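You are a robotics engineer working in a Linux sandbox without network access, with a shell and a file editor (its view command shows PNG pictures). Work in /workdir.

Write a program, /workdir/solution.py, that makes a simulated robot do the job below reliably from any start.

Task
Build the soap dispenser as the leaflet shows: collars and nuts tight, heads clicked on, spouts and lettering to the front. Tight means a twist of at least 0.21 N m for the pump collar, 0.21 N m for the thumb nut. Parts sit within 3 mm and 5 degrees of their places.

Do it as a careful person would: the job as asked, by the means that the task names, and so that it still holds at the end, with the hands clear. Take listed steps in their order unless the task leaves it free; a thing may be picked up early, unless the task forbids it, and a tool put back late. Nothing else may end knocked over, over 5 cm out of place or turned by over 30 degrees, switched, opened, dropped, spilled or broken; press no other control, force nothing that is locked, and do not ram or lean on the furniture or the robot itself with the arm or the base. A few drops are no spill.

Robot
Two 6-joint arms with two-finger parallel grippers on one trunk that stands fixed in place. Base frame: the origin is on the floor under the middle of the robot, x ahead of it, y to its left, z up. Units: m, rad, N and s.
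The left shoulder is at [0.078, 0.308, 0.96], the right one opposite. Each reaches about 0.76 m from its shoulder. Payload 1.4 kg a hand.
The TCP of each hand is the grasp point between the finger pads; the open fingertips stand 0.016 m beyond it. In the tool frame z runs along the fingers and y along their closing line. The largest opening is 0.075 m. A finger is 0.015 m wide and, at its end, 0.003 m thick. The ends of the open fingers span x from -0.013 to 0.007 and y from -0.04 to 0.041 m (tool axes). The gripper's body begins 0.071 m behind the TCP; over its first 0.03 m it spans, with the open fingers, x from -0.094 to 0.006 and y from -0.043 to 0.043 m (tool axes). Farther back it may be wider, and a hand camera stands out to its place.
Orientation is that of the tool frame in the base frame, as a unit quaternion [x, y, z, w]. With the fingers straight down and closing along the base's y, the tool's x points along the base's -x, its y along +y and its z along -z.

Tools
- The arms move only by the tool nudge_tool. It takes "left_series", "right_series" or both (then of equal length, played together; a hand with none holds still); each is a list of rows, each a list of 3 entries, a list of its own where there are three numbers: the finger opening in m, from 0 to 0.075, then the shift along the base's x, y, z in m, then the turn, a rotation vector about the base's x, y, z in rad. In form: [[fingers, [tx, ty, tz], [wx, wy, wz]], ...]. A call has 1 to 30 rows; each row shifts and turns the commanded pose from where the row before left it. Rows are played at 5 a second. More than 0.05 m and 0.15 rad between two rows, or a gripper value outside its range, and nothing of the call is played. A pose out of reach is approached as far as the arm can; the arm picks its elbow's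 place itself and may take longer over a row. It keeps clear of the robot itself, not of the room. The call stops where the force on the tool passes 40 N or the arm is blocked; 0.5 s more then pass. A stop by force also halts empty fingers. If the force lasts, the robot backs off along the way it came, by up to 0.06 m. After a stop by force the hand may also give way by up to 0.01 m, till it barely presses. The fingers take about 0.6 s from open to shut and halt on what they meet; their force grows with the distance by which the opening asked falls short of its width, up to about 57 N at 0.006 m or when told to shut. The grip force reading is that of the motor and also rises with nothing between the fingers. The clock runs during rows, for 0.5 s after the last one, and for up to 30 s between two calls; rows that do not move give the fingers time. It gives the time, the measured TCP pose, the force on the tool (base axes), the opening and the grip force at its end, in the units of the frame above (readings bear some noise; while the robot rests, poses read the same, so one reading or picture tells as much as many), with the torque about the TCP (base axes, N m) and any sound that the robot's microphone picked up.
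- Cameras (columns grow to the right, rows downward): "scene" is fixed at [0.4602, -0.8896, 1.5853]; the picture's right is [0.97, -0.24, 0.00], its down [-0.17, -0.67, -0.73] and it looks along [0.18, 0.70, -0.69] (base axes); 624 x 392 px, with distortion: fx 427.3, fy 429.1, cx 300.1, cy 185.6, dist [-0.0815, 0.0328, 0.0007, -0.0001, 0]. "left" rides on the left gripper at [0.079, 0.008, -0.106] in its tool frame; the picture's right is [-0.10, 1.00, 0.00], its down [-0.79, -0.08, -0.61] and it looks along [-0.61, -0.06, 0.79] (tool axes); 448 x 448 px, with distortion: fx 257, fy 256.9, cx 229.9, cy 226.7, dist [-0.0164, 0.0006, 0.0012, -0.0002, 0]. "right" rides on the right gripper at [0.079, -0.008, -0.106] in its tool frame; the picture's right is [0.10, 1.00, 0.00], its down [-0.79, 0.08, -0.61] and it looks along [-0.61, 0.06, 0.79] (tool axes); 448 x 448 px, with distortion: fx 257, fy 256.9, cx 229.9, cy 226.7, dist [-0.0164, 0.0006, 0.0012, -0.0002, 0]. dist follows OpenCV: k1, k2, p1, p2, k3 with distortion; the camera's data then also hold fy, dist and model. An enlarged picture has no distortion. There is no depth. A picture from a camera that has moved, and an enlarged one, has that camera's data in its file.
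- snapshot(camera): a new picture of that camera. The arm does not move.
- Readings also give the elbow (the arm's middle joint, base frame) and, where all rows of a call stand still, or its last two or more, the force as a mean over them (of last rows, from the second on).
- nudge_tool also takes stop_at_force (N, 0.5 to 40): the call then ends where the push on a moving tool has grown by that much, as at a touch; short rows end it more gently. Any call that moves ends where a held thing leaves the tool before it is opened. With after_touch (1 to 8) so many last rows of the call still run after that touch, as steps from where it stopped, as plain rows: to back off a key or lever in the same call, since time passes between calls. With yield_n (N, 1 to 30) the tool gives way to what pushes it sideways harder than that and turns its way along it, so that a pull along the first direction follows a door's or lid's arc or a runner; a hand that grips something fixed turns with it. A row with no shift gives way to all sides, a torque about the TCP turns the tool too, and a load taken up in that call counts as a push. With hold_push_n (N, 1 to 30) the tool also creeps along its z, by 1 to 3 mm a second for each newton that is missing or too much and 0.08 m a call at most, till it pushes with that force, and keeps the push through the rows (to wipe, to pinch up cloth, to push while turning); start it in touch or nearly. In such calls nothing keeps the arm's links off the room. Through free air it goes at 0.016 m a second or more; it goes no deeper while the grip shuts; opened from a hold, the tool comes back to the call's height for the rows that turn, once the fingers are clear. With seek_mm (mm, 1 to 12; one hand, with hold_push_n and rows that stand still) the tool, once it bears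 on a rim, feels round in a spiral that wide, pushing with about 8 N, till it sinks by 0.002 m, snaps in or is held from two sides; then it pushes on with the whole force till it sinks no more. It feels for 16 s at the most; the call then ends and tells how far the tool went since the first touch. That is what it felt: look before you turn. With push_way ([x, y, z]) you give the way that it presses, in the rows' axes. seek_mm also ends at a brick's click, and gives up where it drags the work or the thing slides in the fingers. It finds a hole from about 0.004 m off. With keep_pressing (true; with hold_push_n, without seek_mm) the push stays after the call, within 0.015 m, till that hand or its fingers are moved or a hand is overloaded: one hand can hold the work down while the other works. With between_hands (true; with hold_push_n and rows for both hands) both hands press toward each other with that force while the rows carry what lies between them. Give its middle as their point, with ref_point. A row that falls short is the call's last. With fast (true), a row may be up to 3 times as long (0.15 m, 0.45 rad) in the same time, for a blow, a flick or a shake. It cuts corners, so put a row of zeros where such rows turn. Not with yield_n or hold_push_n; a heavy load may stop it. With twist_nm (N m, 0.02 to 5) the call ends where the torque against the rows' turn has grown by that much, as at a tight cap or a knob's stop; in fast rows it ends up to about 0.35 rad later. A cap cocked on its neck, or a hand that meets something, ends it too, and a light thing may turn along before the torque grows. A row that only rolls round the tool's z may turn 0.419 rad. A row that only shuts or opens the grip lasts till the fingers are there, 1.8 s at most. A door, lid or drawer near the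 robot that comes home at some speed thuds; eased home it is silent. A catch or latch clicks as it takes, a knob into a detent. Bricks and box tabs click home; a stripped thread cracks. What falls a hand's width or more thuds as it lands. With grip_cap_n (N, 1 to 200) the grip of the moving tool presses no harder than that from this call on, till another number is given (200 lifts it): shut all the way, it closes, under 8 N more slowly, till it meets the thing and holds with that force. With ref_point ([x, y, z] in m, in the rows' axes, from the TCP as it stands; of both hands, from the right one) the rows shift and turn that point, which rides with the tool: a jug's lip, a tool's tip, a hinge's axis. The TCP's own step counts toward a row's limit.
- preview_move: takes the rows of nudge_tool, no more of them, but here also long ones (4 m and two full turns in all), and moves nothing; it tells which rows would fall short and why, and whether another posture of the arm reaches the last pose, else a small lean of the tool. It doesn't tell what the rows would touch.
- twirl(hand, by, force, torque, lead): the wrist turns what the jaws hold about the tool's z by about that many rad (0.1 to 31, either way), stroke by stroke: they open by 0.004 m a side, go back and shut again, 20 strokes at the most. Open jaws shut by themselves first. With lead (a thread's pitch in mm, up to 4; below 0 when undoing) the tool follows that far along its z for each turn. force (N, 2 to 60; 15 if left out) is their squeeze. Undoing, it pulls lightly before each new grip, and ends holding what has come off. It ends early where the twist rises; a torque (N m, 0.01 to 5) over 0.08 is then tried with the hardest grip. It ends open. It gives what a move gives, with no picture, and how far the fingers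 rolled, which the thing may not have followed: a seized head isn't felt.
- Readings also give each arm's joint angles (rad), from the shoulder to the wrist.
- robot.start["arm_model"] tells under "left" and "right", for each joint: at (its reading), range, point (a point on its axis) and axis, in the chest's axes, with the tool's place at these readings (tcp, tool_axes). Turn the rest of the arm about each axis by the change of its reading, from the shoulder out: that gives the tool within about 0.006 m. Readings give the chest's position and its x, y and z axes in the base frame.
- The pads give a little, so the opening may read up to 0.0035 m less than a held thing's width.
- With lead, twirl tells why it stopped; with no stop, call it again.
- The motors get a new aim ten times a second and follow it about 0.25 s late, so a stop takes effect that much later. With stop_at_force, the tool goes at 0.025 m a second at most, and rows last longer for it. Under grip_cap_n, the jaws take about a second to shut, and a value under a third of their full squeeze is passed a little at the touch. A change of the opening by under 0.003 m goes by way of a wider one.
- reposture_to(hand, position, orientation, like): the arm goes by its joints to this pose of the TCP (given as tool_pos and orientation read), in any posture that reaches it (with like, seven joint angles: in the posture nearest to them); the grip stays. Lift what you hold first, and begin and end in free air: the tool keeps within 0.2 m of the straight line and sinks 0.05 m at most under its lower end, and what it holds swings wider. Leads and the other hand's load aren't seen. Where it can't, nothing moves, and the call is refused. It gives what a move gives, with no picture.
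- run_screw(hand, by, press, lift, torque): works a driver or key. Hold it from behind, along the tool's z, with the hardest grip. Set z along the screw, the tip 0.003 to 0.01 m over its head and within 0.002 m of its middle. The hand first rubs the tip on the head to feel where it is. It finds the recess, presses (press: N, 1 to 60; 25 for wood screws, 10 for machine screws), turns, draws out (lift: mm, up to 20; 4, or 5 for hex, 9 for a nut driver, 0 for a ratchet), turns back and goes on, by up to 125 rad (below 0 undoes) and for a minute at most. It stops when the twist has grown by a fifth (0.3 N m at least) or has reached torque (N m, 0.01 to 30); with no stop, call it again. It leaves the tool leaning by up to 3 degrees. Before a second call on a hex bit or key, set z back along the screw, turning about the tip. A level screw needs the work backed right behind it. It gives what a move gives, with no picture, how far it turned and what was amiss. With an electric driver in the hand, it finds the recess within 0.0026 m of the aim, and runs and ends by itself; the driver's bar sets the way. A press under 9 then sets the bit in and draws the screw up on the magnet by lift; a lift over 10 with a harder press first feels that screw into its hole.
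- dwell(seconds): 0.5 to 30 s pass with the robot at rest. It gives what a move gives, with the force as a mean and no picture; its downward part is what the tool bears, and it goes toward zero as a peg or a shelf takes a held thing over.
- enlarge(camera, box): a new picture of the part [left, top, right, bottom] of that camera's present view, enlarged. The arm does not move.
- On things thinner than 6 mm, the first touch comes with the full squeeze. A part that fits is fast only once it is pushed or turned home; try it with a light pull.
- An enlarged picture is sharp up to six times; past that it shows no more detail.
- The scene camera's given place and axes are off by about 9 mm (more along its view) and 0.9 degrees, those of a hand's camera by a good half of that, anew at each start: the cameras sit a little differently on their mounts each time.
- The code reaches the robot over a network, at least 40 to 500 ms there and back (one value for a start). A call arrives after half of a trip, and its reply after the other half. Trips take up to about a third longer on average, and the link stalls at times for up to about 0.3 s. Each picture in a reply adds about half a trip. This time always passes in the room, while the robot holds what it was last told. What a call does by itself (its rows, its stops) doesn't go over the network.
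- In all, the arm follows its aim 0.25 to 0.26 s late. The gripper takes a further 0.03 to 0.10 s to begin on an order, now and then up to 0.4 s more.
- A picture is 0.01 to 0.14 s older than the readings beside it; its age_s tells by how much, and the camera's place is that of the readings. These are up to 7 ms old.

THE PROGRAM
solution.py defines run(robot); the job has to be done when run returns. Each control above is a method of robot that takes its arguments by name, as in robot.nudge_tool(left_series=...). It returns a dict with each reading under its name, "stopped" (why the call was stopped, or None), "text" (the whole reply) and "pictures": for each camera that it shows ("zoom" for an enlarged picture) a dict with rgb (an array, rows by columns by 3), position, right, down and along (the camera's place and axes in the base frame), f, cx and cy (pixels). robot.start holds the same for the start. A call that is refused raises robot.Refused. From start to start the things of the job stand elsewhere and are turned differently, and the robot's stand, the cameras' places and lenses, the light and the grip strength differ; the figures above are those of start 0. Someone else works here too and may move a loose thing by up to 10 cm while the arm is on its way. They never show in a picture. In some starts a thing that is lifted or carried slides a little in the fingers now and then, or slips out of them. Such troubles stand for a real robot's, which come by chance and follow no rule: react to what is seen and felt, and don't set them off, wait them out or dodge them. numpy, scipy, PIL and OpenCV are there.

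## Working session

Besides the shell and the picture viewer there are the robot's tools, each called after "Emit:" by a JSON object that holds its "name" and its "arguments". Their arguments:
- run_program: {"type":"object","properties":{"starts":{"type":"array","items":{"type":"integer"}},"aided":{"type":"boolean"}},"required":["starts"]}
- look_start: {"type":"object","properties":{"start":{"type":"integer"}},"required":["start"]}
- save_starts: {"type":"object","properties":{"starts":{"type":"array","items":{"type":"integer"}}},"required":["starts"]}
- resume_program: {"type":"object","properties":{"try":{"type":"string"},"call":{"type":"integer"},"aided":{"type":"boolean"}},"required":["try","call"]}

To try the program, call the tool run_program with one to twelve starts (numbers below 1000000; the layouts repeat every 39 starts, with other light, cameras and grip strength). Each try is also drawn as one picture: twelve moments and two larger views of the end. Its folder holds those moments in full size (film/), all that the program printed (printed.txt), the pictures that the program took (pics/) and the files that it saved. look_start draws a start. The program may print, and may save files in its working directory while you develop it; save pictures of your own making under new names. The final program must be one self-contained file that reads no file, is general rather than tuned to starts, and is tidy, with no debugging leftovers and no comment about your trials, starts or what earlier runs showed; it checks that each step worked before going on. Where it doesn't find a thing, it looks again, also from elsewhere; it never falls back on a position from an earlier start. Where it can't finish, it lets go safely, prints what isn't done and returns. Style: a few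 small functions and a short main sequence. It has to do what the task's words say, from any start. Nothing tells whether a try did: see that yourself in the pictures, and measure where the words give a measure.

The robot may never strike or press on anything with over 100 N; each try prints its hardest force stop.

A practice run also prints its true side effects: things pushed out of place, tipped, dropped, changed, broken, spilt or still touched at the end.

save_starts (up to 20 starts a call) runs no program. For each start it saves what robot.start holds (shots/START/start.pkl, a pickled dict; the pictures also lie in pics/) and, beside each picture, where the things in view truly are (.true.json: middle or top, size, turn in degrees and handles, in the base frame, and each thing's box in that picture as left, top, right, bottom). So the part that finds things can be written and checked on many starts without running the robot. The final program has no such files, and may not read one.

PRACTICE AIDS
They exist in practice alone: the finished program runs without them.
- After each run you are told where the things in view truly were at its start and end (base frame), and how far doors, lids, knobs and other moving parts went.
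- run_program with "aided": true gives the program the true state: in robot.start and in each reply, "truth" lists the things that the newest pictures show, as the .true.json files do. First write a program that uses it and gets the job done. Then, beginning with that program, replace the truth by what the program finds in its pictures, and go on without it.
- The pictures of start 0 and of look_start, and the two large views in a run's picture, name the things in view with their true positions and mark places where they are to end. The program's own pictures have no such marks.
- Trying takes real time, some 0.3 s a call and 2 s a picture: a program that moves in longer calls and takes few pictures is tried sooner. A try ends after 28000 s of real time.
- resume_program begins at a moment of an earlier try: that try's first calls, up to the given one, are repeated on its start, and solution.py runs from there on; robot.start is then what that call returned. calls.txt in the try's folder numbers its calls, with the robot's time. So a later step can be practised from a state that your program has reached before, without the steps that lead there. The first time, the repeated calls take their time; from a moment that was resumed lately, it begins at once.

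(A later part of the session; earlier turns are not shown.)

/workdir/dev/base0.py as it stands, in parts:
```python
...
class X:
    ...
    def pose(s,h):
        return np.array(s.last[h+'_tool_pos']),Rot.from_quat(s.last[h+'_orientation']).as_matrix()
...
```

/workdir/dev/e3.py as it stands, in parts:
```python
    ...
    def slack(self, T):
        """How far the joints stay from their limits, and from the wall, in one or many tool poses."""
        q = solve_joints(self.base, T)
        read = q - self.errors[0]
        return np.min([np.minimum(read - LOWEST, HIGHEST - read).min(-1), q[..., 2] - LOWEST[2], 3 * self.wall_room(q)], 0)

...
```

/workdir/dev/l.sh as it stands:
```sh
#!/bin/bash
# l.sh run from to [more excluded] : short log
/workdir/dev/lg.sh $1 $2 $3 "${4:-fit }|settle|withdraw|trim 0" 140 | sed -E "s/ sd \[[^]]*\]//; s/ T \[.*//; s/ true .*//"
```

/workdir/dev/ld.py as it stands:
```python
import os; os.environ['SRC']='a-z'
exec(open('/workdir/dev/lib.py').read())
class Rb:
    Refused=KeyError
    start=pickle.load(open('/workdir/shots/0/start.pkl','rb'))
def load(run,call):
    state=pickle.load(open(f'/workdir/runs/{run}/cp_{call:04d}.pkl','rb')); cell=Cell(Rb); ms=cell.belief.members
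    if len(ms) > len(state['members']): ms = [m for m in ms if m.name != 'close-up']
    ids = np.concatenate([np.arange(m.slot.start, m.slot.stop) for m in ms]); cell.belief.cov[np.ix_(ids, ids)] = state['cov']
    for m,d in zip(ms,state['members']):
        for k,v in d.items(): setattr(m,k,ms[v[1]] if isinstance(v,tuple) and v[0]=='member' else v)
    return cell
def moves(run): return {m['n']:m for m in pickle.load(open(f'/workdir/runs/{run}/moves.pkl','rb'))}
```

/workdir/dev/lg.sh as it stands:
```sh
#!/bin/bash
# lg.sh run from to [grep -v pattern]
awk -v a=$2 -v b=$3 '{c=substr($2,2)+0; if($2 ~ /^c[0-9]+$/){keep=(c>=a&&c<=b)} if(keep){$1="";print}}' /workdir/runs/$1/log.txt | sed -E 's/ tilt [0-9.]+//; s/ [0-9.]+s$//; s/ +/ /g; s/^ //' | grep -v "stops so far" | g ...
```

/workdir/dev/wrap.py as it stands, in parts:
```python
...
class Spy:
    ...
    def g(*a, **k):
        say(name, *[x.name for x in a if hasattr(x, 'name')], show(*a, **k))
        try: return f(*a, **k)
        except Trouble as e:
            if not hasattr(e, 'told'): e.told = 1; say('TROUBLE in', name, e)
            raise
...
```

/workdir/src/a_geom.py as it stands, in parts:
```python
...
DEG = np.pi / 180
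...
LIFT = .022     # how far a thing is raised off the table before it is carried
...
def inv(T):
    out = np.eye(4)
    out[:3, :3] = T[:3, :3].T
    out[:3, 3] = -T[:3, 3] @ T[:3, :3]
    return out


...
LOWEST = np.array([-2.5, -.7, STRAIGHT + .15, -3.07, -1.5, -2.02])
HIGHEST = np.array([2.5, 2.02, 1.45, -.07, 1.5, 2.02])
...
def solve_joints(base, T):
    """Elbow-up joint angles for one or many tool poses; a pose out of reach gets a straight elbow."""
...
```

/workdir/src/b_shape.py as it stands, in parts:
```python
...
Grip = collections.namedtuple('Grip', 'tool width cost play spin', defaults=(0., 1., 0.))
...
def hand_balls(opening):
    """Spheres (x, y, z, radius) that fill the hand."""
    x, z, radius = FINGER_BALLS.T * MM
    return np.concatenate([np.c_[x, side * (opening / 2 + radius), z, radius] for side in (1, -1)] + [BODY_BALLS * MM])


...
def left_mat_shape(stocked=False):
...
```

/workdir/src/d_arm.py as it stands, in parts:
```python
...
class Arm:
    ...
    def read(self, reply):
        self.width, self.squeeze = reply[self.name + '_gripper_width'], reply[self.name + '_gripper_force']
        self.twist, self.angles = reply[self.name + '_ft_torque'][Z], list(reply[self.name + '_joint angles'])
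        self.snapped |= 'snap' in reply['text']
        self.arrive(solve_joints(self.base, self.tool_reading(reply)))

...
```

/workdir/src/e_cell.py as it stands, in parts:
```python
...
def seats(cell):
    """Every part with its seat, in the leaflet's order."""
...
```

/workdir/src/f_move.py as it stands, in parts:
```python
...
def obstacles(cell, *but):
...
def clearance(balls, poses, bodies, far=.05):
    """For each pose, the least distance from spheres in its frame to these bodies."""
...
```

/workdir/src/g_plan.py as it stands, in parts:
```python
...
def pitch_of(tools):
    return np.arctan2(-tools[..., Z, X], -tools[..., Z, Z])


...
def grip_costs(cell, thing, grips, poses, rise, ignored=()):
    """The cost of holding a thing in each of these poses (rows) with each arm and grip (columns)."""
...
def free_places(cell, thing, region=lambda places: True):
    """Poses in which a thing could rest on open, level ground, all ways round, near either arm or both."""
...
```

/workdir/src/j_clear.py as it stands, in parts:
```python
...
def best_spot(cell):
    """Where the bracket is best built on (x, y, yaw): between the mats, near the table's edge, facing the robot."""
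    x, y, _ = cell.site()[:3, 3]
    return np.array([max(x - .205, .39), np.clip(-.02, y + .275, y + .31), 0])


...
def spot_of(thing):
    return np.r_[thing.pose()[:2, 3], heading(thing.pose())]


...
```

```bash
cd /workdir; cat runs/037_start56/printed.txt | head -20; dev/l.sh 037_start56 1056 1175 | head -120
```

```text
c1169 lock bar: the lock bar sticks 11 mm above its seat
c1180 lock bar: no grip brings the lock bar to its place
c1187 lock bar: no grip brings the lock bar to its place
c1194 lock bar: no grip brings the lock bar to its place
c1201 lock bar: no grip brings the lock bar to its place
c1208 lock bar: no grip brings the lock bar to its place
c1215 lock bar: no grip brings the lock bar to its place
c1222 lock bar: no grip brings the lock bar to its place
Stopped, as no grip brings the lock bar to its place. Not done: lock bar, nut 1, nut 2, head 1, head 2, head 3
t 1991 calls 1229 real 3202
c1061 trim 2 (-1.76 1.48 -0.50 | 0.20 0.39 0.44) -> (-0.35 0.01 -0.81 | 0.11 0.04 0.21)
c1062 grip 0.0 -> 45.4 51N
c1064 enter right
c1066 post_observer right
c1069 SEAT lock bar True (-5.3 -1.2 53.6 | -0.5 1.6 -1.4)
c1072 trim 3 (5.21 1.45 -4.62 | 0.56 -1.55 1.44) -> (-0.23 -0.28 -3.29 | 0.36 -0.17 0.87)
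c1077 SEAT lock bar True (-3.2 -1.4 25.8 | -0.4 1.0 -0.2)
c1083 trim 6 (3.84 1.75 0.35 | 0.68 -1.55 0.17) -> (0.75 -0.30 2.45 | 0.20 -0.16 0.01)
c1087 SEAT lock bar True (-0.6 -0.2 24.6 | 0.2 -0.0 0.0)
c1093 trim 6 (1.08 0.36 1.59 | -0.08 -0.36 -0.02) -> (0.55 0.09 1.60 | 0.21 -0.10 0.29)
c1097 SEAT lock bar True (-0.2 -0.4 25.1 | 0.2 -0.1 -0.2)
c1100 trim 3 (0.71 0.63 1.10 | 0.00 -0.32 0.20) -> (0.45 0.35 1.65 | -0.05 -0.08 0.22)
c1104 SEAT lock bar True (-0.4 0.3 25.0 | 0.4 -0.1 -0.1)
c1105 trim 1 (0.97 -0.10 1.17 | -0.20 -0.35 0.09) -> (0.74 0.23 1.81 | -0.13 -0.09 0.16)
c1109 SEAT lock bar True (-0.4 0.4 25.1 | 0.4 -0.1 -0.1)
c1110 trim 1 (0.98 -0.22 1.13 | -0.20 -0.39 0.10) -> (0.63 0.12 1.78 | -0.13 -0.13 0.18)
c1114 SEAT lock bar True (-0.4 0.5 25.0 | 0.4 -0.1 -0.1)
c1120 sink 7.8 4 True 6 moved (-0.90 -0.52 -8.21 | -0.51 0.99 -0.12) F [-3.7, -1.9, 1.6]
c1120 push_home
c1126 sink 16.9 2 False 5 moved (-0.41 0.40 0.31 | 0.09 0.07 0.10) F [-2.1, -1.6, 6.3]
c1130 SEAT lock bar True (1.2 -0.8 12.7 | -5.5 -0.7 0.3)
c1138 sink 16.5 4 False 7 moved (-0.64 1.14 -0.17 | -0.17 0.27 0.24) F [-5.9, -2.5, 7.0]
c1142 SEAT lock bar True (1.8 -0.0 12.9 | -5.6 -0.6 0.5)
c1151 sink 16.9 6 False 8 moved (-0.66 -0.24 -0.18 | -0.19 0.33 0.02) F [-5.3, -0.5, 8.8]
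c1155 SEAT lock bar True (1.7 -0.2 11.3 | -5.2 -0.4 0.6)
c1165 sink 15.8 8 False 9 moved (-0.35 -0.36 -1.11 | -0.32 1.14 -0.10) F [-4.7, -1.1, 10.5]
c1169 SEAT lock bar True (1.7 -0.1 10.9 | -5.0 0.6 0.5)
c1169 TROUBLE in push_home the lock bar sticks 11 mm above its seat
c1169 FAILED lock bar : the lock bar sticks 11 mm above its seat
c1169 recover
c1171 grip 73.1 -> 73.0 0N
```

```bash
cd /workdir; cat dev/wrap.py dev/tr2.py; cat dev/lg.sh dev/jt.py dev/show.py
```

```text
# ================================================================ development wrapper
import pickle, time, os, traceback, zlib, base64, io
np.set_printoptions(precision=1, suppress=True, linewidth=220)
DEV = dict(t=0., n=0, pic=0, fits=[], truth={}, log=[], t0=time.time())
def say(*a):
    DEV['log'].append('%6.1f c%d ' % (DEV['t'], DEV['n']) + ' '.join(str(x) for x in a))
    with open('log.txt', 'a') as f: f.write(DEV['log'][-1] + '\n')
class Spy:
    def __init__(s, robot): s.r, s.start, s.Refused = robot, robot.start, robot.Refused
    def __getattr__(s, name):
        def call(**k):
            r = getattr(s.r, name)(**k); DEV['n'] += 1; DEV['t'] = r.get('time', DEV['t']); DEV['last'] = r; DEV['tool'] = name
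            if r.get('pictures'): DEV['pic'] = DEV['n']; DEV['picture'] = r['pictures'].get('zoom'); DEV['now'] = r.get('truth', [])
            if r.get('stopped'): say('STOPPED', r['stopped'])
            for line in r['text'].split('\n'):
                if line.split(':')[0].split('_')[0] not in ('time', 'left', 'right', 'chest position', 'chest axes') and name != 'enlarge' and line.strip() and 'joints allow' not in line and 'stops so far' not in line: say('   >', line[:260])
            return r
        return call
def fmt(T): return '(%.1f %.1f %.1f | %.1f %.1f %.1f)' % (*T[:3, 3] * 1e3, *log6(T)[3:] / DEG)
def fmt6(d): return '(%.2f %.2f %.2f | %.2f %.2f %.2f)' % (*d[:3] * 1e3, *d[3:] / DEG)
def overlay(view, shape, T, good=True):
    if not hasattr(view, 'dbg'): view.dbg = np.clip(255 * (view.smooth[..., ::-1] / 255) ** .75, 0, 255).astype(np.uint8); view.no = DEV['pic']
    o = Outline(view, shape, T, 3)
    if len(o.points):
        for u, w in zip(o.project(T)[0], o.match(T, 1.2)[1]):
            x, y = np.round(u).astype(int); view.dbg[y, x] = ((0, 255, 0) if w > .15 else (255, 0, 255)) if good else (0, 0, 255)
    cv2.imwrite('v%04d.jpg' % view.no, view.dbg[::-1, ::-1], [cv2.IMWRITE_JPEG_QUALITY, 88, cv2.IMWRITE_JPEG_SAMPLING_FACTOR, cv2.IMWRITE_JPEG_SAMPLING_FACTOR_444] if hasattr(cv2, 'IMWRITE_JPEG_SAMPLING_FACTOR') else [])
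_best_fit = best_fit
def best_fit(view, shape, expected, cov, count=3):
    DEV['fit'] = f = _best_fit(view, shape, expected, cov, count); DEV['exp'] = expected, cov; return f
def tell(f): return 'none' if f is None else 'sc %.2f tint %.2f n %d sur %.1f' % (f.score, f.tint, f.count, f.surprise)
def truth_miss(thing):
    c = centre(thing); key = thing.name.split()[-1 if thing.name[-1].isalpha() else 0]
    ts = [t for t in DEV.get('now', []) if key in t['name']]
    if not ts: return ''
    t = min(ts, key=lambda t: np.linalg.norm(c - t['centre'])); return 'truth %s tilt %s' % ((c - t['centre']) * 1e3, t['tilt'])
_measure = Cell.measure
def measure(s, view, arm, thing, *a):
    DEV['fit'] = None; t = time.process_time(); good = _measure(s, view, arm, thing, *a); f = DEV['fit']; e, cov = DEV['exp']
    overlay(view, thing.shape, f.pose if f and f.score else e, good)
    DEV['fits'].append(dict(pic=view.no, name=thing.name, exp=e, cov=cov, pose=f and f.pose, good=good, screens=[(DEV['names'].get(id(a)), b, c) for a, b, c in view.screens[:-4] + [view.screens[-2], view.screens[-1]]], widths=[s.other(arm).width, arm.width]))
    say(' fit', arm.name[0], thing.name, 'OK' if good else 'BAD', tell(f), 'moved', fmt6(log6(inv(e) @ s.belief.expect(arm.eye_on(thing), thing)[0])), truth_miss(thing), '%.1fs' % (time.process_time() - t))
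    return good
Cell.measure = measure
_discover = Cell.discover
def discover(s, view, arm, thing, *a, **k):
    t = time.process_time(); f = _discover(s, view, arm, thing, *a, **k)
    if f: s.hang_screens(view, arm, thing); overlay(view, thing.shape, f.pose)
    say(' discover', arm.name[0], thing.name, tell(f), fmt(arm.camera.pose() @ f.pose) if f else '', truth_miss(thing) if f else '', '%.1fs' % (time.process_time() - t)); return f
Cell.discover = discover
_fingers = Cell.measure_fingers
def measure_fingers(s, arm):
    good = _fingers(s, arm); say(' fingers', arm.name, good, tell(DEV['fit']), fmt6(gap(arm.mount, arm.camera.local))); return good
Cell.measure_fingers = measure_fingers
_send = Arm.send
def send(s, *a, **k):
    r = _send(s, *a, **k); DEV.setdefault('moves', []).append(dict(n=DEV['n'], arm=s.name, q=s.q, lag=solve_joints(s.base, s.command) - s.q, sag=s.sag, way=s.way, width=s.width, squeeze=s.squeeze, force=r[s.name + '_force'], torque=r[s.name + '_ft_torque'], held=s.held and s.held.name)); return r
Arm.send = send
def checkpoint(cell, tag, **extra):
    state = dict(cov=cell.belief.cov, members=[], extra=extra, call=DEV['n'], tag=tag)
    ms = cell.belief.members
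    for m in ms:
        state['members'].append({k: (('member', ms.index(v)) if isinstance(v, (Thing, Arm)) else v) for k, v in vars(m).items() if k not in ('robot', 'belief', 'shape', 'lens', 'slot') and type(v).__name__ not in ('Seat', 'Grip')})
    state['lens'] = [{k: (None if k == 'rgb' else v) for k, v in a.lens.items()} for a in cell.arms]
    pickle.dump(state, open('cp_%04d.pkl' % DEV['n'], 'wb')); say('CHECKPOINT', tag)
def restore(robot, blob):
    state = pickle.loads(zlib.decompress(base64.b85decode(blob))); robot.start = dict(robot.start, pictures={n: dict(l, rgb=np.ones((448, 448, 3))) for n, l in zip(('left', 'right'), state['lens'])})
    cell = Cell(robot); ms = cell.belief.members; DEV['n'] = state['call']
    if len(ms) > len(state['members']): ms = [m for m in ms if m.name != 'close-up']
    ids = np.concatenate([np.arange(m.slot.start, m.slot.stop) for m in ms]); cell.belief.cov[np.ix_(ids, ids)] = state['cov']
    for m, d in zip(ms, state['members']):
        for k, v in d.items(): setattr(m, k, ms[v[1]] if isinstance(v, tuple) and v[0] == 'member' else v)
    return cell, state
def traced(name, show=lambda *a, **k: ''):
    f = globals()[name]
    def g(*a, **k):
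        say(name, *[x.name for x in a if hasattr(x, 'name')], show(*a, **k))
        try: return f(*a, **k)
        except Trouble as e:
            if not hasattr(e, 'told'): e.told = 1; say('TROUBLE in', name, e)
            raise
    globals()[name] = g
real_run = run
def run(robot):
    robot = Spy(robot); cell = None
    try:
        cell, state = restore(robot, STATE) if STATE and robot.start.get('time', 0) > 1 else (Cell(robot), None)
        DEV['names'] = {id(m.shape): m.name for m in cell.belief.members if getattr(m, 'shape', None)}
        dev_main(cell, state)
    except Exception:
        say(traceback.format_exc()); print(traceback.format_exc()[-300:])
    finally:
        pickle.dump(DEV['fits'], open('fits.pkl', 'wb'))
        pickle.dump(DEV.get('moves'), open('moves.pkl', 'wb'))
        if cell: checkpoint(cell, 'end')
        print('t %.0f calls %d real %.0f' % (DEV['t'], DEV['n'], time.time() - DEV['t0']))
for n in('calibrate','take_stock','comb','pick','set_down','enter','push_home','post_observer','let_go','start_thread','screw_down','click_on','drag','clear_gap'):
    if n in globals(): traced(n)
def truth_of(thing):
    key=thing.name.split()[-1 if thing.name[-1].isalpha() else 0]; c=centre(thing)
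    ts=[t for t in DEV.get('now',[]) if key in t['name']]
    if not ts: return ''
    t=min(ts,key=lambda t:np.linalg.norm(c-t['centre'])); return 'true %s yaw %d tilt %d'%(np.array(t['centre'])*1e3,t['yaw'],t['tilt'])
def ft(arm): return 'F %s T %s'%(DEV['last'].get(arm.name+'_force'),DEV['last'].get(arm.name+'_ft_torque'))
_plan=plan_move
def plan_move(cell,thing,goals,rise,*x,**k):
    t=time.process_time(); a,g,e,f=r=_plan(cell,thing,goals,rise,*x,**k); T=thing.pose()@g.tool; E=e@g.tool
    d=lambda T:'yaw %.0f pitch %.0f slack %.2f'%(heading(T@turn(Z,np.pi/2))/DEG-90,pitch_of(T)/DEG,a.slack(T))
    say('plan',thing.name,a.name,'w%.0f'%(g.width*1e3),'z%.0f'%(apply(g.tool,PINCH)[2]*1e3),d(T),'->',d(E),'final' if f else fmt(e),'%.1fs'%(time.process_time()-t)); return r
_trim=Arm.trim
def trim(s,target,tip,allowed,above=0,**k):
    n=DEV['n']; m0=s.miss(target,tip,above)[0]; ok=_trim(s,target,tip,allowed,above,**k); say('  trim',DEV['n']-n,fmt6(m0),'' if ok else '-> '+fmt6(s.miss(target,tip,above)[0])); return ok
Arm.trim=trim
_sink=Arm.sink
def sink(s,d,f,*x,**k):
    n=DEV['n']; a=s.pose()@shift(PINCH); ok=_sink(s,d,f,*x,**k); say('  sink %.1f'%(d*1e3),f,ok,DEV['n']-n,'moved',fmt6(gap(a,s.pose()@shift(PINCH))),ft(s)); return ok
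Arm.sink=sink
_grip=Arm.grip
def grip(s,*a,**k):
    _grip(s,*a,**k); say('  grip %.1f -> %.1f %.0fN'%(s.opening*1e3,s.width*1e3,s.squeeze))
Arm.grip=grip
_watch=watch_seat
def watch_seat(cell,arm,thing,seat,*x,**k):
    ok=_watch(cell,arm,thing,seat,*x,**k); c=cell.belief.expect(seat.parent,thing)[1]; say('  SEAT',thing.name,thing in ok and len(ok)>1,fmt(inv(seat.pose())@thing.pose()),'sd',np.sqrt(np.diag(c))[:3]*1e3,truth_of(thing)); return ok
_stroke=stroke
def stroke(arm,tools,drop,*a):
    _stroke(arm,tools,drop,*a); say('  stroke',arm.name,len(tools),'miss',fmt6(gap(arm.pose()@shift(PINCH),shift(-drop*UP)@tools[-1]@shift(PINCH))),ft(arm))
_tighten=tighten
def tighten(arm,thing,f):
    n=DEV['n']; a=arm.pose()@shift(PINCH); ok=_tighten(arm,thing,f); say('  TIGHTEN',ok,f,DEV['n']-n,fmt6(gap(a,arm.pose()@shift(PINCH))),ft(arm))
    if ok and DEV.get('strip'): DEV['strip'](arm,thing)
    return ok
#!/bin/bash
# lg.sh run from to [grep -v pattern]
awk -v a=$2 -v b=$3 '{c=substr($2,2)+0; if($2 ~ /^c[0-9]+$/){keep=(c>=a&&c<=b)} if(keep){$1="";print}}' /workdir/runs/$1/log.txt | sed -E 's/ tilt [0-9.]+//; s/ [0-9.]+s$//; s/ +/ /g; s/^ //' | grep -v "stops so far" | grep -vE "${4:-^$}" | cut -c1-${5:-160}
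exec(open('/workdir/dev/ld.py').read())
np.set_printoptions(precision=1,suppress=True,linewidth=200)
M=moves(sys.argv[1]); a,b=int(sys.argv[2]),int(sys.argv[3]); first=True
for n in range(a,b+1):
    if n in M:
        m=M[n]; p=max(k for k in M if k<n and M[k]['arm']==m['arm'])
        if first: print('q',np.round(m['q'],2).tolist(),'sag',m['sag']*1e3); first=False
        print(n,m['arm'][0],'ask',(m['lag']+m['q']-M[p]['q']-m['sag'])*1e3,'moved',(m['q']-M[p]['q'])*1e3,m['force'],m['torque'])
# show.py cols run call call ... [run call ...] : raw pictures (upright), v<call> for overlays
exec(open('/workdir/dev/lib.py').read())
ims=[]
for a in sys.argv[2:]:
    if '_' in a: run=a; continue
    im=cv2.imread(f'/workdir/runs/{run}/v{int(a[1:]):04d}.jpg') if a[0]=='v' else np.clip(255*(pic(run,int(a))['rgb'][::-1,::-1,::-1]/255)**.75,0,255).astype(np.uint8)
    im=im.copy(); cv2.putText(im,run[4:]+' '+a,(3,12),0,.4,(0,255,255),1); ims.append(im)
sheet(ims,int(sys.argv[1]))
```

```bash
cd /workdir; python3 dev/show.py 4 037_start56 v1111 v1112 v1113 v1114 v1127 v1128 v1129 v1130; python3 dev/jt.py 037_start56 1115 1126; dev/l.sh 037_start56 1169 1182 xxx | head -30; grep -n "FAILED" runs/037_start57/log.txt | head -3
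```

```text
q [0.36, 0.31, 0.2, -0.66, 0.38, 1.24] sag [ 0.  -3.3 -5.4  4.   7.7  0. ]
1115 r ask [-0.9 30.  -4.4  5.3  2.9  1.4] moved [ 0.  15.1 -2.7  2.9 -0.9 -1.4] [-4.2, -1.7, -0.9] [-0.15, -0.07, -0.01]
1116 r ask [-0.  28.4  0.1 -0.1 -0.   0. ] moved [ 0.1  0.1  1.6 -1.7 -0.  -0.1] [-2.6, 0.2, 1.3] [-0.21, 0.04, 0.04]
1117 r ask [ 0.  32.3  0.4 -0.3 -0.  -0. ] moved [-0.3  5.8 -0.3 -1.2  0.  -1.7] [-1.8, -0.7, 0.2] [-0.19, 0.04, 0.05]
1118 r ask [ 0.  28.7 -0.2  0.1 -0.1  0. ] moved [-0.7  1.   0.7 -1.4  0.1  0.8] [-2.7, -0.9, 0.5] [-0.15, -0.03, 0.0]
1119 r ask [-0.  32.6 -0.1 -0.   0.   0. ] moved [-0.8  0.2  0.2 -0.5  0.3 -0.7] [-2.9, -0.2, 1.3] [-0.2, 0.02, 0.03]
1120 r ask [ 0.1 36.5  0.1 -0.2 -0.  -0.1] moved [ 1.5  2.5 -0.2  0.5  0.9  1.8] [-3.7, -1.9, 1.6] [-0.17, 0.01, 0.03]
1121 r ask [  0.5  32.7  74.5 -95.7 -17.7  18.3] moved [  3.1 -11.2  36.9 -53.8  -5.3  12.1] [-1.4, -0.8, 11.9] [0.02, 0.07, 0.1]
1122 r ask [-0.2 28.4 -0.2  0.2  0.   0.2] moved [ 0.9 -0.4 -2.3  3.4  2.   0.6] [-2.2, -1.6, 4.8] [-0.01, -0.15, 0.16]
1123 r ask [-0.1 32.4 -0.1  0.1  0.   0.2] moved [-1.4  0.4 -0.1  0.1 -0.1 -0. ] [-3.4, -1.2, 3.1] [-0.05, -0.13, 0.11]
1124 r ask [-0.1 36.4 -0.   0.1  0.   0.1] moved [ 1.  -0.3  0.8 -0.9 -0.2 -1.1] [-5.5, -2.5, 2.1] [0.01, -0.1, 0.07]
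1125 r ask [-0.  40.8  3.   2.2 -2.4 -0. ] moved [-0.1  0.1  0.4 -0.2  0.4  1.6] [-4.3, -1.0, 4.5] [-0.01, -0.13, 0.11]
1126 r ask [-0.1 44.8  6.7  4.  -4.7 -0.1] moved [ 0.1 -0.2  0.7 -0.5 -0.  -0.1] [-2.1, -1.6, 6.3] [0.01, -0.03, 0.13]
c1169 fit r bracket BAD none moved (0.00 0.00 0.00 | 0.00 0.00 0.00) truth [-6.9 -1.3 0.1]
c1169 fit r green refill BAD none moved (0.00 0.00 0.00 | 0.00 0.00 0.00) truth [-7.1 -1.6 -1.3]
c1169 fit r purple refill BAD none moved (0.00 0.00 0.00 | 0.00 0.00 0.00) truth [-7.9 -1.7 -1.1]
c1169 fit r orange refill BAD none moved (0.00 0.00 0.00 | 0.00 0.00 0.00) truth [-7.4 -1.8 -0.4]
c1169 fit r insert 1 BAD sc 0.13 tint 1.00 n 13 sur 0.0 moved (0.00 0.00 0.00 | 0.00 0.00 0.00) truth [-6.9 -1.8 -0.7]
c1169 fit r insert 2 BAD sc 0.33 tint 1.00 n 24 sur 0.4 moved (0.00 0.00 0.00 | 0.00 0.00 0.00) truth [-7.4 -1.6 -0.4]
c1169 fit r insert 3 OK sc 0.34 tint 1.00 n 52 sur 0.7 moved (0.03 -0.06 0.10 | -0.01 -0.01 -0.01) truth [-7.4 -1.3 0. ]
c1169 fit r collar 1 BAD none moved (0.00 0.00 0.00 | 0.00 0.00 0.00) truth [-6.7 -1.3 -0.3]
c1169 fit r collar 2 BAD none moved (0.00 0.00 0.00 | 0.00 0.00 0.00) truth [-7.4 -1.6 0.2]
c1169 fit r collar 3 BAD none moved (0.00 0.00 0.00 | 0.00 0.00 0.00) truth [-6.9 -1.4 0.5]
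c1169 fit r lock bar OK sc 0.48 tint 1.00 n 82 sur 2.4 moved (0.00 0.29 0.05 | -0.06 0.05 0.01) truth [-6.7 -1.4 -0.2]
c1169 SEAT lock bar True (1.7 -0.1 10.9 | -5.0 0.6 0.5)
c1169 TROUBLE in push_home the lock bar sticks 11 mm above its seat
c1169 FAILED lock bar : the lock bar sticks 11 mm above its seat
c1169 recover
c1171 grip 73.1 -> 73.0 0N
c1177 check_bracket
c1180 fit l bracket OK sc 0.36 tint 0.92 n 579 sur 0.5 moved (-0.72 0.14 0.69 | -0.17 -0.03 -0.11) truth [-8. 0.1 0.2]
c1180 FAILED lock bar : no grip brings the lock bar to its place
c1180 recover
c1182 grip 75.0 -> 73.0 0N
1302:1547.0 c891 FAILED lock bar : the lock bar sticks 11 mm above its seat
1713:1714.4 c1008 FAILED lock bar : the lock bar sticks 12 mm above its seat
1725:1736.7 c1019 FAILED lock bar : no grip brings the lock bar to its place
```

View /workdir/dev/v.png

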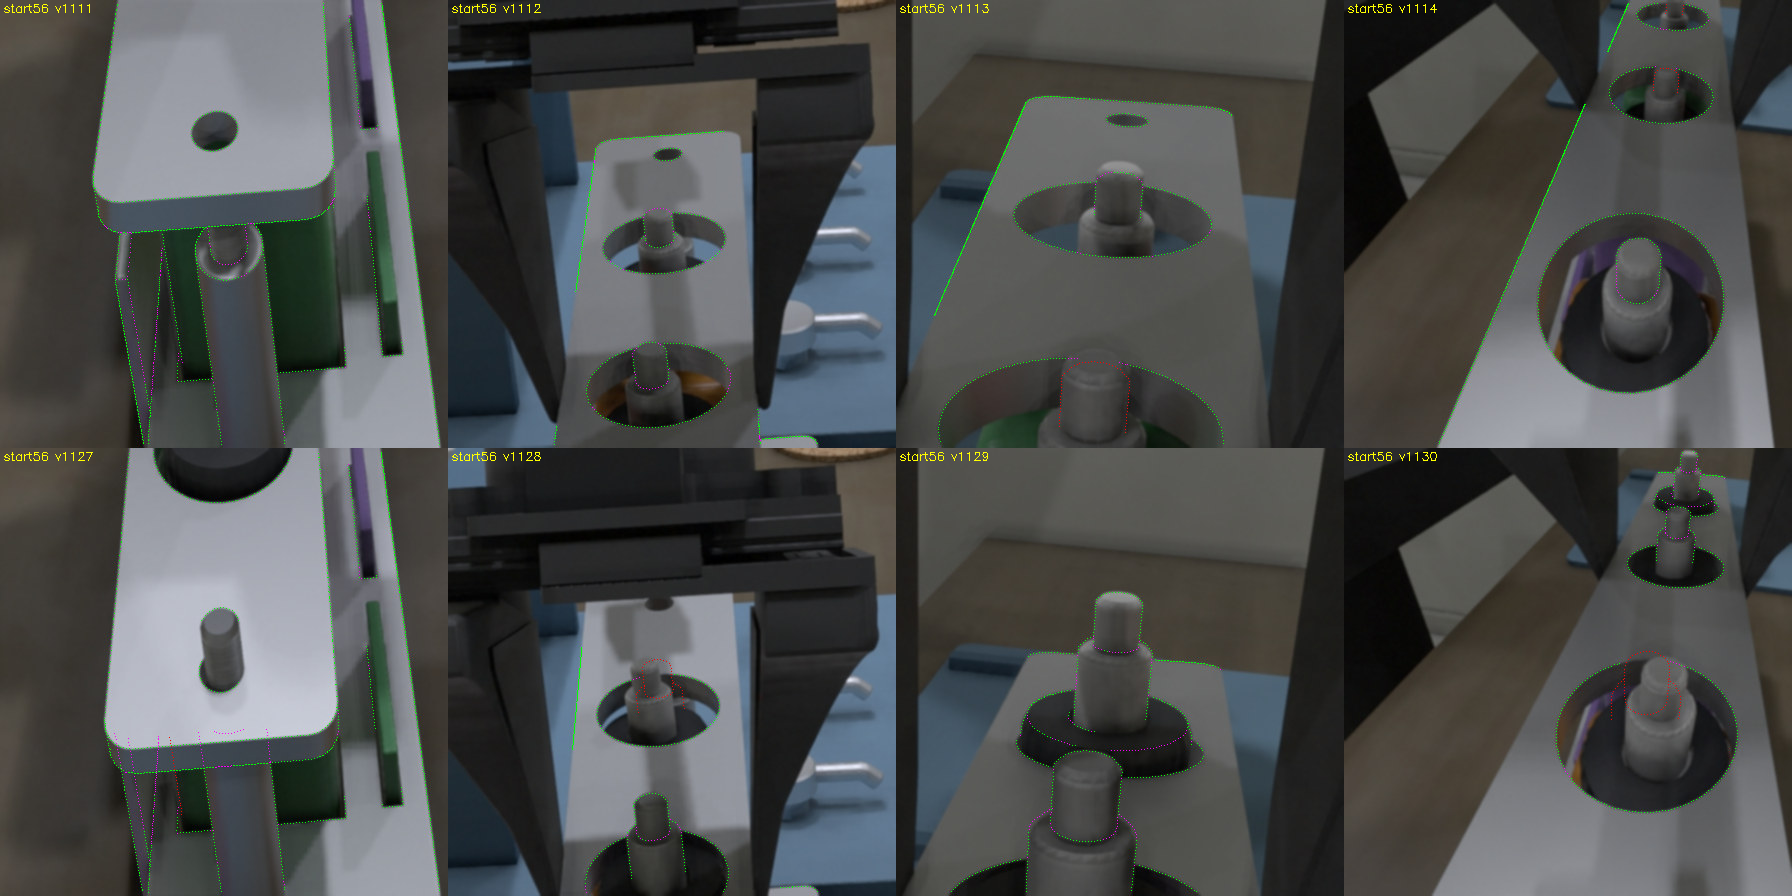

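```bash
cd /workdir; cat > dev/bar.py <<'E'
import glob,re,sys
for d in sorted(glob.glob('/workdir/runs/03[57]_*')):
    L=open(d+'/log.txt').read().split('\n'); last=None; lt=None; arm=None; out=[]; want=False; plan=''
    for l in L:
        if 'plan lock bar' in l: plan=re.sub(r'.*plan lock bar (\w).*-> (yaw \S+ pitch \S+).*',r'\1 \2',l)
        if ' trim ' in l: lt=re.findall(r'\([^)]*\)',l)[-1]
        if 'SEAT' in l:
            if 'lock bar' in l:
                s=re.search(r'\([^)]*\)',l).group(0)
                if want: out[-1]+=' => '+s; want=False
                last=s
            else: last=None
        if ' sink ' in l and last and float(last.split()[2])>22:
            out.append(f"{plan} miss{lt} {l.split()[5]} {l.split()[6]}"); want=True; last=None
    for o in out: print(d[-11:].replace('start',''),o)
E
python3 dev/bar.py; grep -c "plan " runs/037_start56/log.txt
```

```text
035_40 l yaw -81 pitch 22 miss(-0.11 0.24 1.62 | -0.10 -0.23 -0.22) True 2 => (-0.4 0.6 0.2 | -0.1 0.3 0.2)
035_41 r yaw 84 pitch 30 miss(0.77 0.66 -0.36 | 0.85 -0.52 0.19) False 9 => (-1.4 0.4 21.9 | -0.0 0.7 -0.0)
035_41 r yaw 84 pitch 30 miss(0.99 0.01 1.30 | 0.52 -0.54 0.07) True 2 => (-0.6 -0.2 -0.0 | 0.1 0.4 0.0)
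035_44 l yaw -93 pitch 15 miss(-0.14 -0.09 1.93 | -0.26 -0.02 -0.15) True 2 => (-0.3 -0.0 -0.1 | 0.0 -0.2 0.1)
035_53 l yaw -93 pitch 22 miss(0.99 -0.81 4.02 | -0.44 -0.71 -0.02) False 8 => (-2.2 -1.6 22.1 | 0.1 0.6 -0.1)
035_53 l yaw -92 pitch 20 miss(0.21 -0.07 1.10 | -0.55 -0.24 -0.18) True 1 => (-0.7 -0.4 -0.2 | 0.0 0.1 0.1)
035_57 r yaw 86 pitch 22 miss(0.80 0.74 1.93 | 0.63 -0.61 0.13) False 10 => (-2.2 0.8 21.9 | -0.0 0.9 -0.4)
035_57 r yaw 86 pitch 22 miss(0.29 -0.59 -0.43 | 0.27 -0.47 0.21) False 12 => (-1.1 0.6 19.9 | -1.1 0.8 -0.7)
035_57 r yaw 86 pitch 22 miss(0.49 -0.28 -0.38 | 0.32 -0.38 0.32) True 6 => (-0.1 -0.1 11.0 | -4.8 -0.2 -0.4)
035_58 l yaw -88 pitch 22 miss(-0.12 0.13 1.81 | -0.41 0.13 -0.18) True 2 => (-0.3 -0.9 -0.5 | -0.1 -0.0 0.1)
035_81 l yaw -94 pitch 22 miss(0.06 0.57 1.76 | -0.44 -0.38 -0.05) True 1 => (-0.4 -1.3 -0.6 | -0.2 0.2 -0.2)
035_82 l yaw -77 pitch 15 miss(-0.14 0.26 -0.61 | -0.58 -0.57 -0.14) True 2 => (0.1 -1.0 -0.4 | 0.3 0.8 0.2)
035_90 r yaw 75 pitch 30 miss(0.99 1.00 0.44 | 0.85 -0.24 -0.00) False 8 => (-0.6 0.9 21.6 | 0.2 0.8 0.1)
035_90 r yaw 75 pitch 30 miss(0.83 0.63 2.12 | 0.69 -0.45 0.05) True 2 => (-0.3 0.6 0.2 | 0.1 0.2 0.1)
037_20 l yaw -101 pitch 22 miss(-0.66 -0.40 1.06 | -0.70 -0.26 0.13) True 2 => (-0.3 1.2 0.4 | -0.3 0.2 -0.1)
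037_22 l yaw -92 pitch 22 miss(0.00 0.26 1.16 | -0.12 -0.49 0.12) True 2 => (-0.7 0.3 0.1 | 0.0 0.4 -0.1)
037_23 l yaw -97 pitch 30 miss(-0.09 0.72 0.94 | -0.59 -0.58 -0.07) True 1 => (-0.2 -0.5 -0.4 | -0.0 0.5 0.1)
037_25 r yaw 74 pitch 30 miss(0.21 0.60 2.06 | 0.33 -0.40 -0.05) True 2 => (-0.3 0.1 0.2 | 0.2 0.3 0.1)
037_26 l yaw -86 pitch 22 miss(0.70 -0.48 2.12 | -0.35 -0.02 -0.07) True 2 => (-0.5 -0.0 -0.2 | 0.0 0.3 0.1)
037_27 l yaw -96 pitch 22 miss(0.14 0.98 2.54 | -0.21 -0.42 0.01) True 5 => (-0.7 -0.4 -0.6 | 0.2 0.2 -0.1)
037_56 r yaw -269 pitch 22 miss(0.95 -0.32 1.19 | -0.22 -0.41 0.14) True 6 => (1.2 -0.8 12.7 | -5.5 -0.7 0.3)
037_57 r yaw 86 pitch 22 miss(0.20 -0.27 0.77 | 0.21 -0.37 0.13) True 5 => (-0.3 0.0 12.8 | -5.5 -0.5 -0.5)
037_57 r yaw 86 pitch 42 miss(0.24 0.68 1.39 | 0.35 -0.60 0.07) True 8 => (-0.7 0.5 16.4 | -3.2 -0.6 -0.4)
037_81 l yaw -95 pitch 22 miss(-0.49 0.57 2.14 | 0.05 -0.03 -0.03) True 1 => (0.0 -0.5 -0.6 | -0.2 0.3 -0.2)
19
```

```bash
cd /workdir; ls runs/037_start24/cp_* runs/037_start57/cp_* | xargs -n1 basename | tr '\n' ' '; cat > /tmp/t1.py <<'E'
exec(open('/workdir/dev/ld.py').read())
import glob
np.set_printoptions(precision=2,suppress=True,linewidth=200)
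for run in '037_start24','037_start56','037_start57':
  for k in -2,-1:
    call=int(sorted(glob.glob(f'/workdir/runs/{run}/cp_*'))[k][-8:-4]); cell=load(run,call); cell.mats[0].shape=left_mat_shape()
    bar=cell.bar; seat=cell.seats[bar]; print(run,call,spot_of(cell.bracket),best_spot(cell),'bar',bar.pose()[:3,3],getattr(bar.parent,'name',None))
    goals=seat.pose()@bar.shape.turns
    if bar.parent in cell.arms:
        grips=[Grip(inv(bar.local),bar.parent.width)]; T=goals@grips[0].tool
        print(' held pitch',pitch_of(T)/DEG,grip_costs(cell,bar,grips,goals,.059),bar.parent.slack(T),[clearance(hand_balls(.058),T,[b]).round(3).tolist() for b in obstacles(cell,bar) if clearance(hand_balls(.058),T,[b]).min()<.003])
    elif k==-2:
        grips=bar.shape.grips; print(' start',grip_costs(cell,bar,grips,bar.pose()[None],LIFT).reshape(2,-1)); print(' goal',grip_costs(cell,bar,grips,goals[:1],.059).reshape(2,-1))
        T=goals[0]@np.array([g.tool for g in grips])
        for a in cell.arms: print(a.name,a.slack(T),solve_joints(a.base,T)[[1,7]])
    print(' places',len(free_places(cell,bar))//18)
print(LOWEST,HIGHEST)
E
python3 /tmp/t1.py; grep -n "def hand_at" -A8 src/a_geom.py
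```

```text
cp_0084.pkl cp_0117.pkl cp_0156.pkl cp_0219.pkl cp_0271.pkl cp_0362.pkl cp_0480.pkl cp_0538.pkl cp_0581.pkl cp_0623.pkl cp_0671.pkl cp_0791.pkl cp_0891.pkl cp_0989.pkl cp_1068.pkl cp_0084.pkl cp_0106.pkl cp_0155.pkl cp_0197.pkl cp_0254.pkl cp_0293.pkl cp_0331.pkl cp_0374.pkl cp_0425.pkl cp_0470.pkl cp_0516.pkl cp_0605.pkl cp_0699.pkl cp_0800.pkl cp_1061.pkl 037_start24 989 [ 0.48 -0.11 -0.3 ] [ 0.44 -0.08  0.  ] bar [0.5  0.21 0.77] left mat
 start [[1.4  1.55 2.12  inf  inf 0.75 0.72 0.77 0.93 1.2 ]
 [ inf  inf  inf  inf  inf  inf  inf  inf  inf  inf]]
 goal [[ inf  inf  inf  inf  inf  inf  inf  inf  inf  inf]
 [1.76 0.48 0.36 0.4  1.56  inf  inf  inf  inf  inf]]
left [-0.2  -0.25 -0.31 -0.39 -0.48 -0.15 -0.15 -0.15 -0.15 -0.15] [[-0.78  1.29 -1.33  0.17  0.23  2.06]
 [-0.73  1.28 -1.33 -0.11 -0.35 -1.11]]
right [ 0.33  0.48  0.62  0.78  0.94 -0.2  -0.25 -0.31 -0.51 -0.61] [[ 0.43  0.73 -0.36 -0.54  0.19  0.83]
 [ 0.47  1.04 -0.92  0.15 -0.27 -2.38]]
 places 0
037_start24 1068 [ 0.47 -0.11 -0.28] [ 0.44 -0.08  0.  ] bar [0.5  0.21 0.77] left mat
 places 0
037_start56 1055 [ 0.39 -0.15  0.03] [ 0.39 -0.13  0.  ] bar [0.3  0.18 0.77] left mat
 start [[ inf  inf  inf  inf  inf 0.59 0.59 0.66 0.85 1.14]
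 [ inf 0.31 0.29 0.39 0.59  inf  inf  inf  inf  inf]]
 goal [[ inf  inf  inf  inf  inf  inf  inf  inf 0.96 1.45]
 [0.65 0.57 0.57 0.68 1.89 2.15  inf  inf  inf  inf]]
left [-0.52 -0.55 -0.59 -0.64 -0.7  -0.15 -0.15 -0.15  0.48  0.77] [[-0.94  1.29 -1.33  0.26  0.14  2.55]
 [-0.91  1.26 -1.33 -0.24 -0.23 -0.6 ]]
right [ 0.57  0.63  0.68  0.73  0.68  0.11  0.05 -0.03 -0.12 -0.22] [[ 0.42  0.37  0.2  -0.67  0.24  1.17]
 [ 0.49  0.49  0.03 -0.34 -0.34 -2.07]]
 places 0
037_start56 1229 [ 0.39 -0.15  0.04] [ 0.39 -0.13  0.  ] bar [ 0.27 -0.44  1.05] right
 held pitch [43.45 43.98] [[inf inf]
 [inf inf]] [ 0.62 -0.28] [[-0.001, -0.001]]
 places 0
037_start57 800 [ 0.41 -0.14 -0.08] [ 0.39 -0.13  0.  ] bar [0.31 0.18 0.77] left mat
 start [[ inf  inf  inf  inf  inf 0.62 0.62 0.7  0.89 1.18]
 [ inf 0.34 0.31 0.41 0.61  inf  inf  inf  inf  inf]]
 goal [[ inf  inf  inf  inf  inf  inf  inf  inf  inf 1.62]
 [0.65 0.54 0.53 0.62 1.8  4.47  inf  inf  inf  inf]]
left [-0.4  -0.44 -0.48 -0.54 -0.61 -0.15 -0.15 -0.15  0.29  0.62] [[-0.89  1.29 -1.33  0.24  0.18  2.4 ]
 [-0.85  1.26 -1.33 -0.21 -0.27 -0.76]]
right [ 0.54  0.62  0.7   0.78  0.79  0.05 -0.01 -0.08 -0.16 -0.25] [[ 0.42  0.47  0.06 -0.65  0.23  1.05]
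 [ 0.49  0.62 -0.17 -0.24 -0.32 -2.17]]
 places 0
037_start57 1061 [ 0.41 -0.14 -0.06] [ 0.39 -0.13  0.  ] bar [ 0.27 -0.44  1.05] right
 held pitch [68.05 68.5 ] [[inf inf]
 [inf inf]] [ 0.34 -0.96] [[-0.002, -0.002]]
 places 0
[-2.5  -0.7  -1.18 -3.07 -1.5  -2.02] [ 2.5   2.02  1.45 -0.07  1.5   2.02]
116:def hand_at(point, yaw, pitch):
117-    """A tool pose: fingers down, then swung forward by pitch, with forward lying along yaw."""
118-    return shift(point) @ turn(Z, yaw) @ turn(Y, np.pi - pitch)
119-
120-
121-# ---------------------------------------------------------------- arm kinematics
122-
123-SHOULDER, UPPER, FORE, RISE, WRIST, CRANK, FINGER = .02, .264, .245, .06, .074, .044, .1663
124-AXES = Z, Y, Y, Y, X, Z
```

```bash
cd /workdir; grep -n "^TABLE\|^LIFT\|^MAT\|^WALL\|^GOOD" src/*.py; head -3 runs/037_start28/printed.txt; n=$(grep -m1 "FAILED" runs/037_start28/log.txt | awk '{print substr($2,2)}'); dev/l.sh 037_start28 $((n-75)) $((n+30)) | cut -c1-110
```

```text
src/a_geom.py:22:TABLE, MAT = .75, .008
src/a_geom.py:23:LIFT = .022     # how far a thing is raised off the table before it is carried
src/a_geom.py:24:WALL = 1.03     # to the left of the pump rack
src/c_see.py:8:GOOD_FIT, GOOD_FIND = .17, .2
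c221 orange plate: the orange plate sticks 5 mm above its seat
c230 orange plate: no grip brings the orange plate to its place
c237 orange plate: no grip brings the orange plate to its place
c146 SEAT orange plate True (-6.4 -3.4 25.9 | 0.1 0.9 -0.6)
c149 SEAT orange plate True (-0.9 0.9 18.7 | 0.2 0.4 0.2)
c155 trim 6 (1.96 -3.23 -3.69 | -0.99 -0.72 -0.16) -> (0.36 -0.23 -1.36 | -0.11 -0.09 -0.20)
c156 SEAT orange plate True (1.0 -0.5 17.9 | -0.4 -0.1 0.4)
c157 trim 1 (0.01 -1.52 -2.88 | -0.29 -0.27 -0.44) -> (0.25 -0.11 -2.52 | 0.00 -0.15 -0.29)
c158 SEAT orange plate True (0.8 -0.8 17.7 | -0.4 0.0 0.5)
c159 trim 1 (0.18 -1.09 -2.72 | -0.22 -0.33 -0.50) -> (-0.09 -0.33 -1.85 | -0.04 -0.19 -0.46)
c161 SEAT orange plate True (2.7 -0.5 18.2 | -0.6 -1.9 0.1)
c163 trim 2 (-1.63 -1.51 -3.24 | 0.00 1.58 -0.14) -> (-0.38 -0.72 1.16 | -0.03 0.92 0.46)
c164 SEAT orange plate True (0.3 -0.8 14.7 | -0.1 -0.6 -0.1)
c171 sink 8.7 4 True 7 moved (-0.12 0.97 -9.14 | 0.16 0.06 0.28) F [-2.4, 4.4, 6.1]
c171 push_home
c177 sink 10.6 2 False 5 moved (-0.65 -0.09 -1.33 | 0.04 -0.18 0.30) F [-2.8, 4.7, 7.0]
c179 SEAT orange plate True (1.0 -0.3 6.0 | -0.3 -1.6 0.2)
c187 sink 10.7 4 False 7 moved (-1.97 -1.05 -2.05 | 0.31 -0.17 -0.08) F [-3.1, 5.6, 10.0]
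c189 SEAT orange plate True (0.8 -1.4 5.1 | 0.6 -1.7 0.6)
c203 sink 11.1 6 False 13 moved (-2.07 -1.78 -3.63 | 0.76 -0.45 -0.18) F [-3.9, 4.2, 10.9]
c205 SEAT orange plate True (0.9 -1.6 4.7 | 0.5 -1.7 0.6)
c219 sink 11.8 8 False 13 moved (-2.54 -2.20 -3.98 | 1.41 -0.89 -0.19) F [-2.8, 5.7, 12.6]
c221 SEAT orange plate True (0.7 -1.6 4.5 | 0.9 -1.8 0.7)
c221 TROUBLE in push_home the orange plate sticks 5 mm above its seat
c221 FAILED orange plate : the orange plate sticks 5 mm above its seat
c221 recover
c226 grip 50.4 -> 50.3 0N
c227 check_bracket
c230 FAILED orange plate : no grip brings the orange plate to its place
c230 recover
c234 grip 62.3 -> 62.6 0N
c235 check_bracket
c237 FAILED orange plate : no grip brings the orange plate to its place
c237 recover
c241 grip 74.6 -> 74.5 0N
c242 check_bracket
c244 FAILED orange plate : no grip brings the orange plate to its place
c244 recover
c248 grip 75.0 -> 74.5 0N
c249 check_bracket
c251 FAILED orange plate : no grip brings the orange plate to its place
c251 recover
```

```bash
cd /workdir; python3 dev/show.py 4 037_start28 v160 v164 v178 v179 v188 v189 v220 v221; grep "SEAT orange plate" runs/037_start28/log.txt | sed -E 's/.*(c[0-9]+) .*true/\1/' | head -16; grep "plan orange" runs/037_start28/log.txt | cut -c1-150
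```

```text
c146 [ 414. -145.  805.] yaw -93 tilt 25
c149 [ 421. -140.  799.] yaw -93 tilt 26
c156 [ 422. -142.  798.] yaw -93 tilt 26
c158 [ 422. -142.  798.] yaw -93 tilt 26
c161 [ 422. -142.  798.] yaw -93 tilt 26
c164 [ 420. -142.  794.] yaw -94 tilt 25
c179 [ 420. -142.  787.] yaw -93 tilt 25
c189 [ 420. -142.  786.] yaw -92 tilt 25
c205 [ 420. -142.  786.] yaw -93 tilt 25
c221 [ 420. -143.  786.] yaw -92 tilt 25
 267.8 c132 plan orange plate left w44 z24 yaw -2 pitch 38 slack 0.71 -> yaw -2 pitch 38 slack 0.61 final 0.0s
 416.9 c258 plan orange plate left w43 z26 yaw -0 pitch 25 slack 0.19 -> yaw -80 pitch -26 slack 0.50 final 0.1s
```

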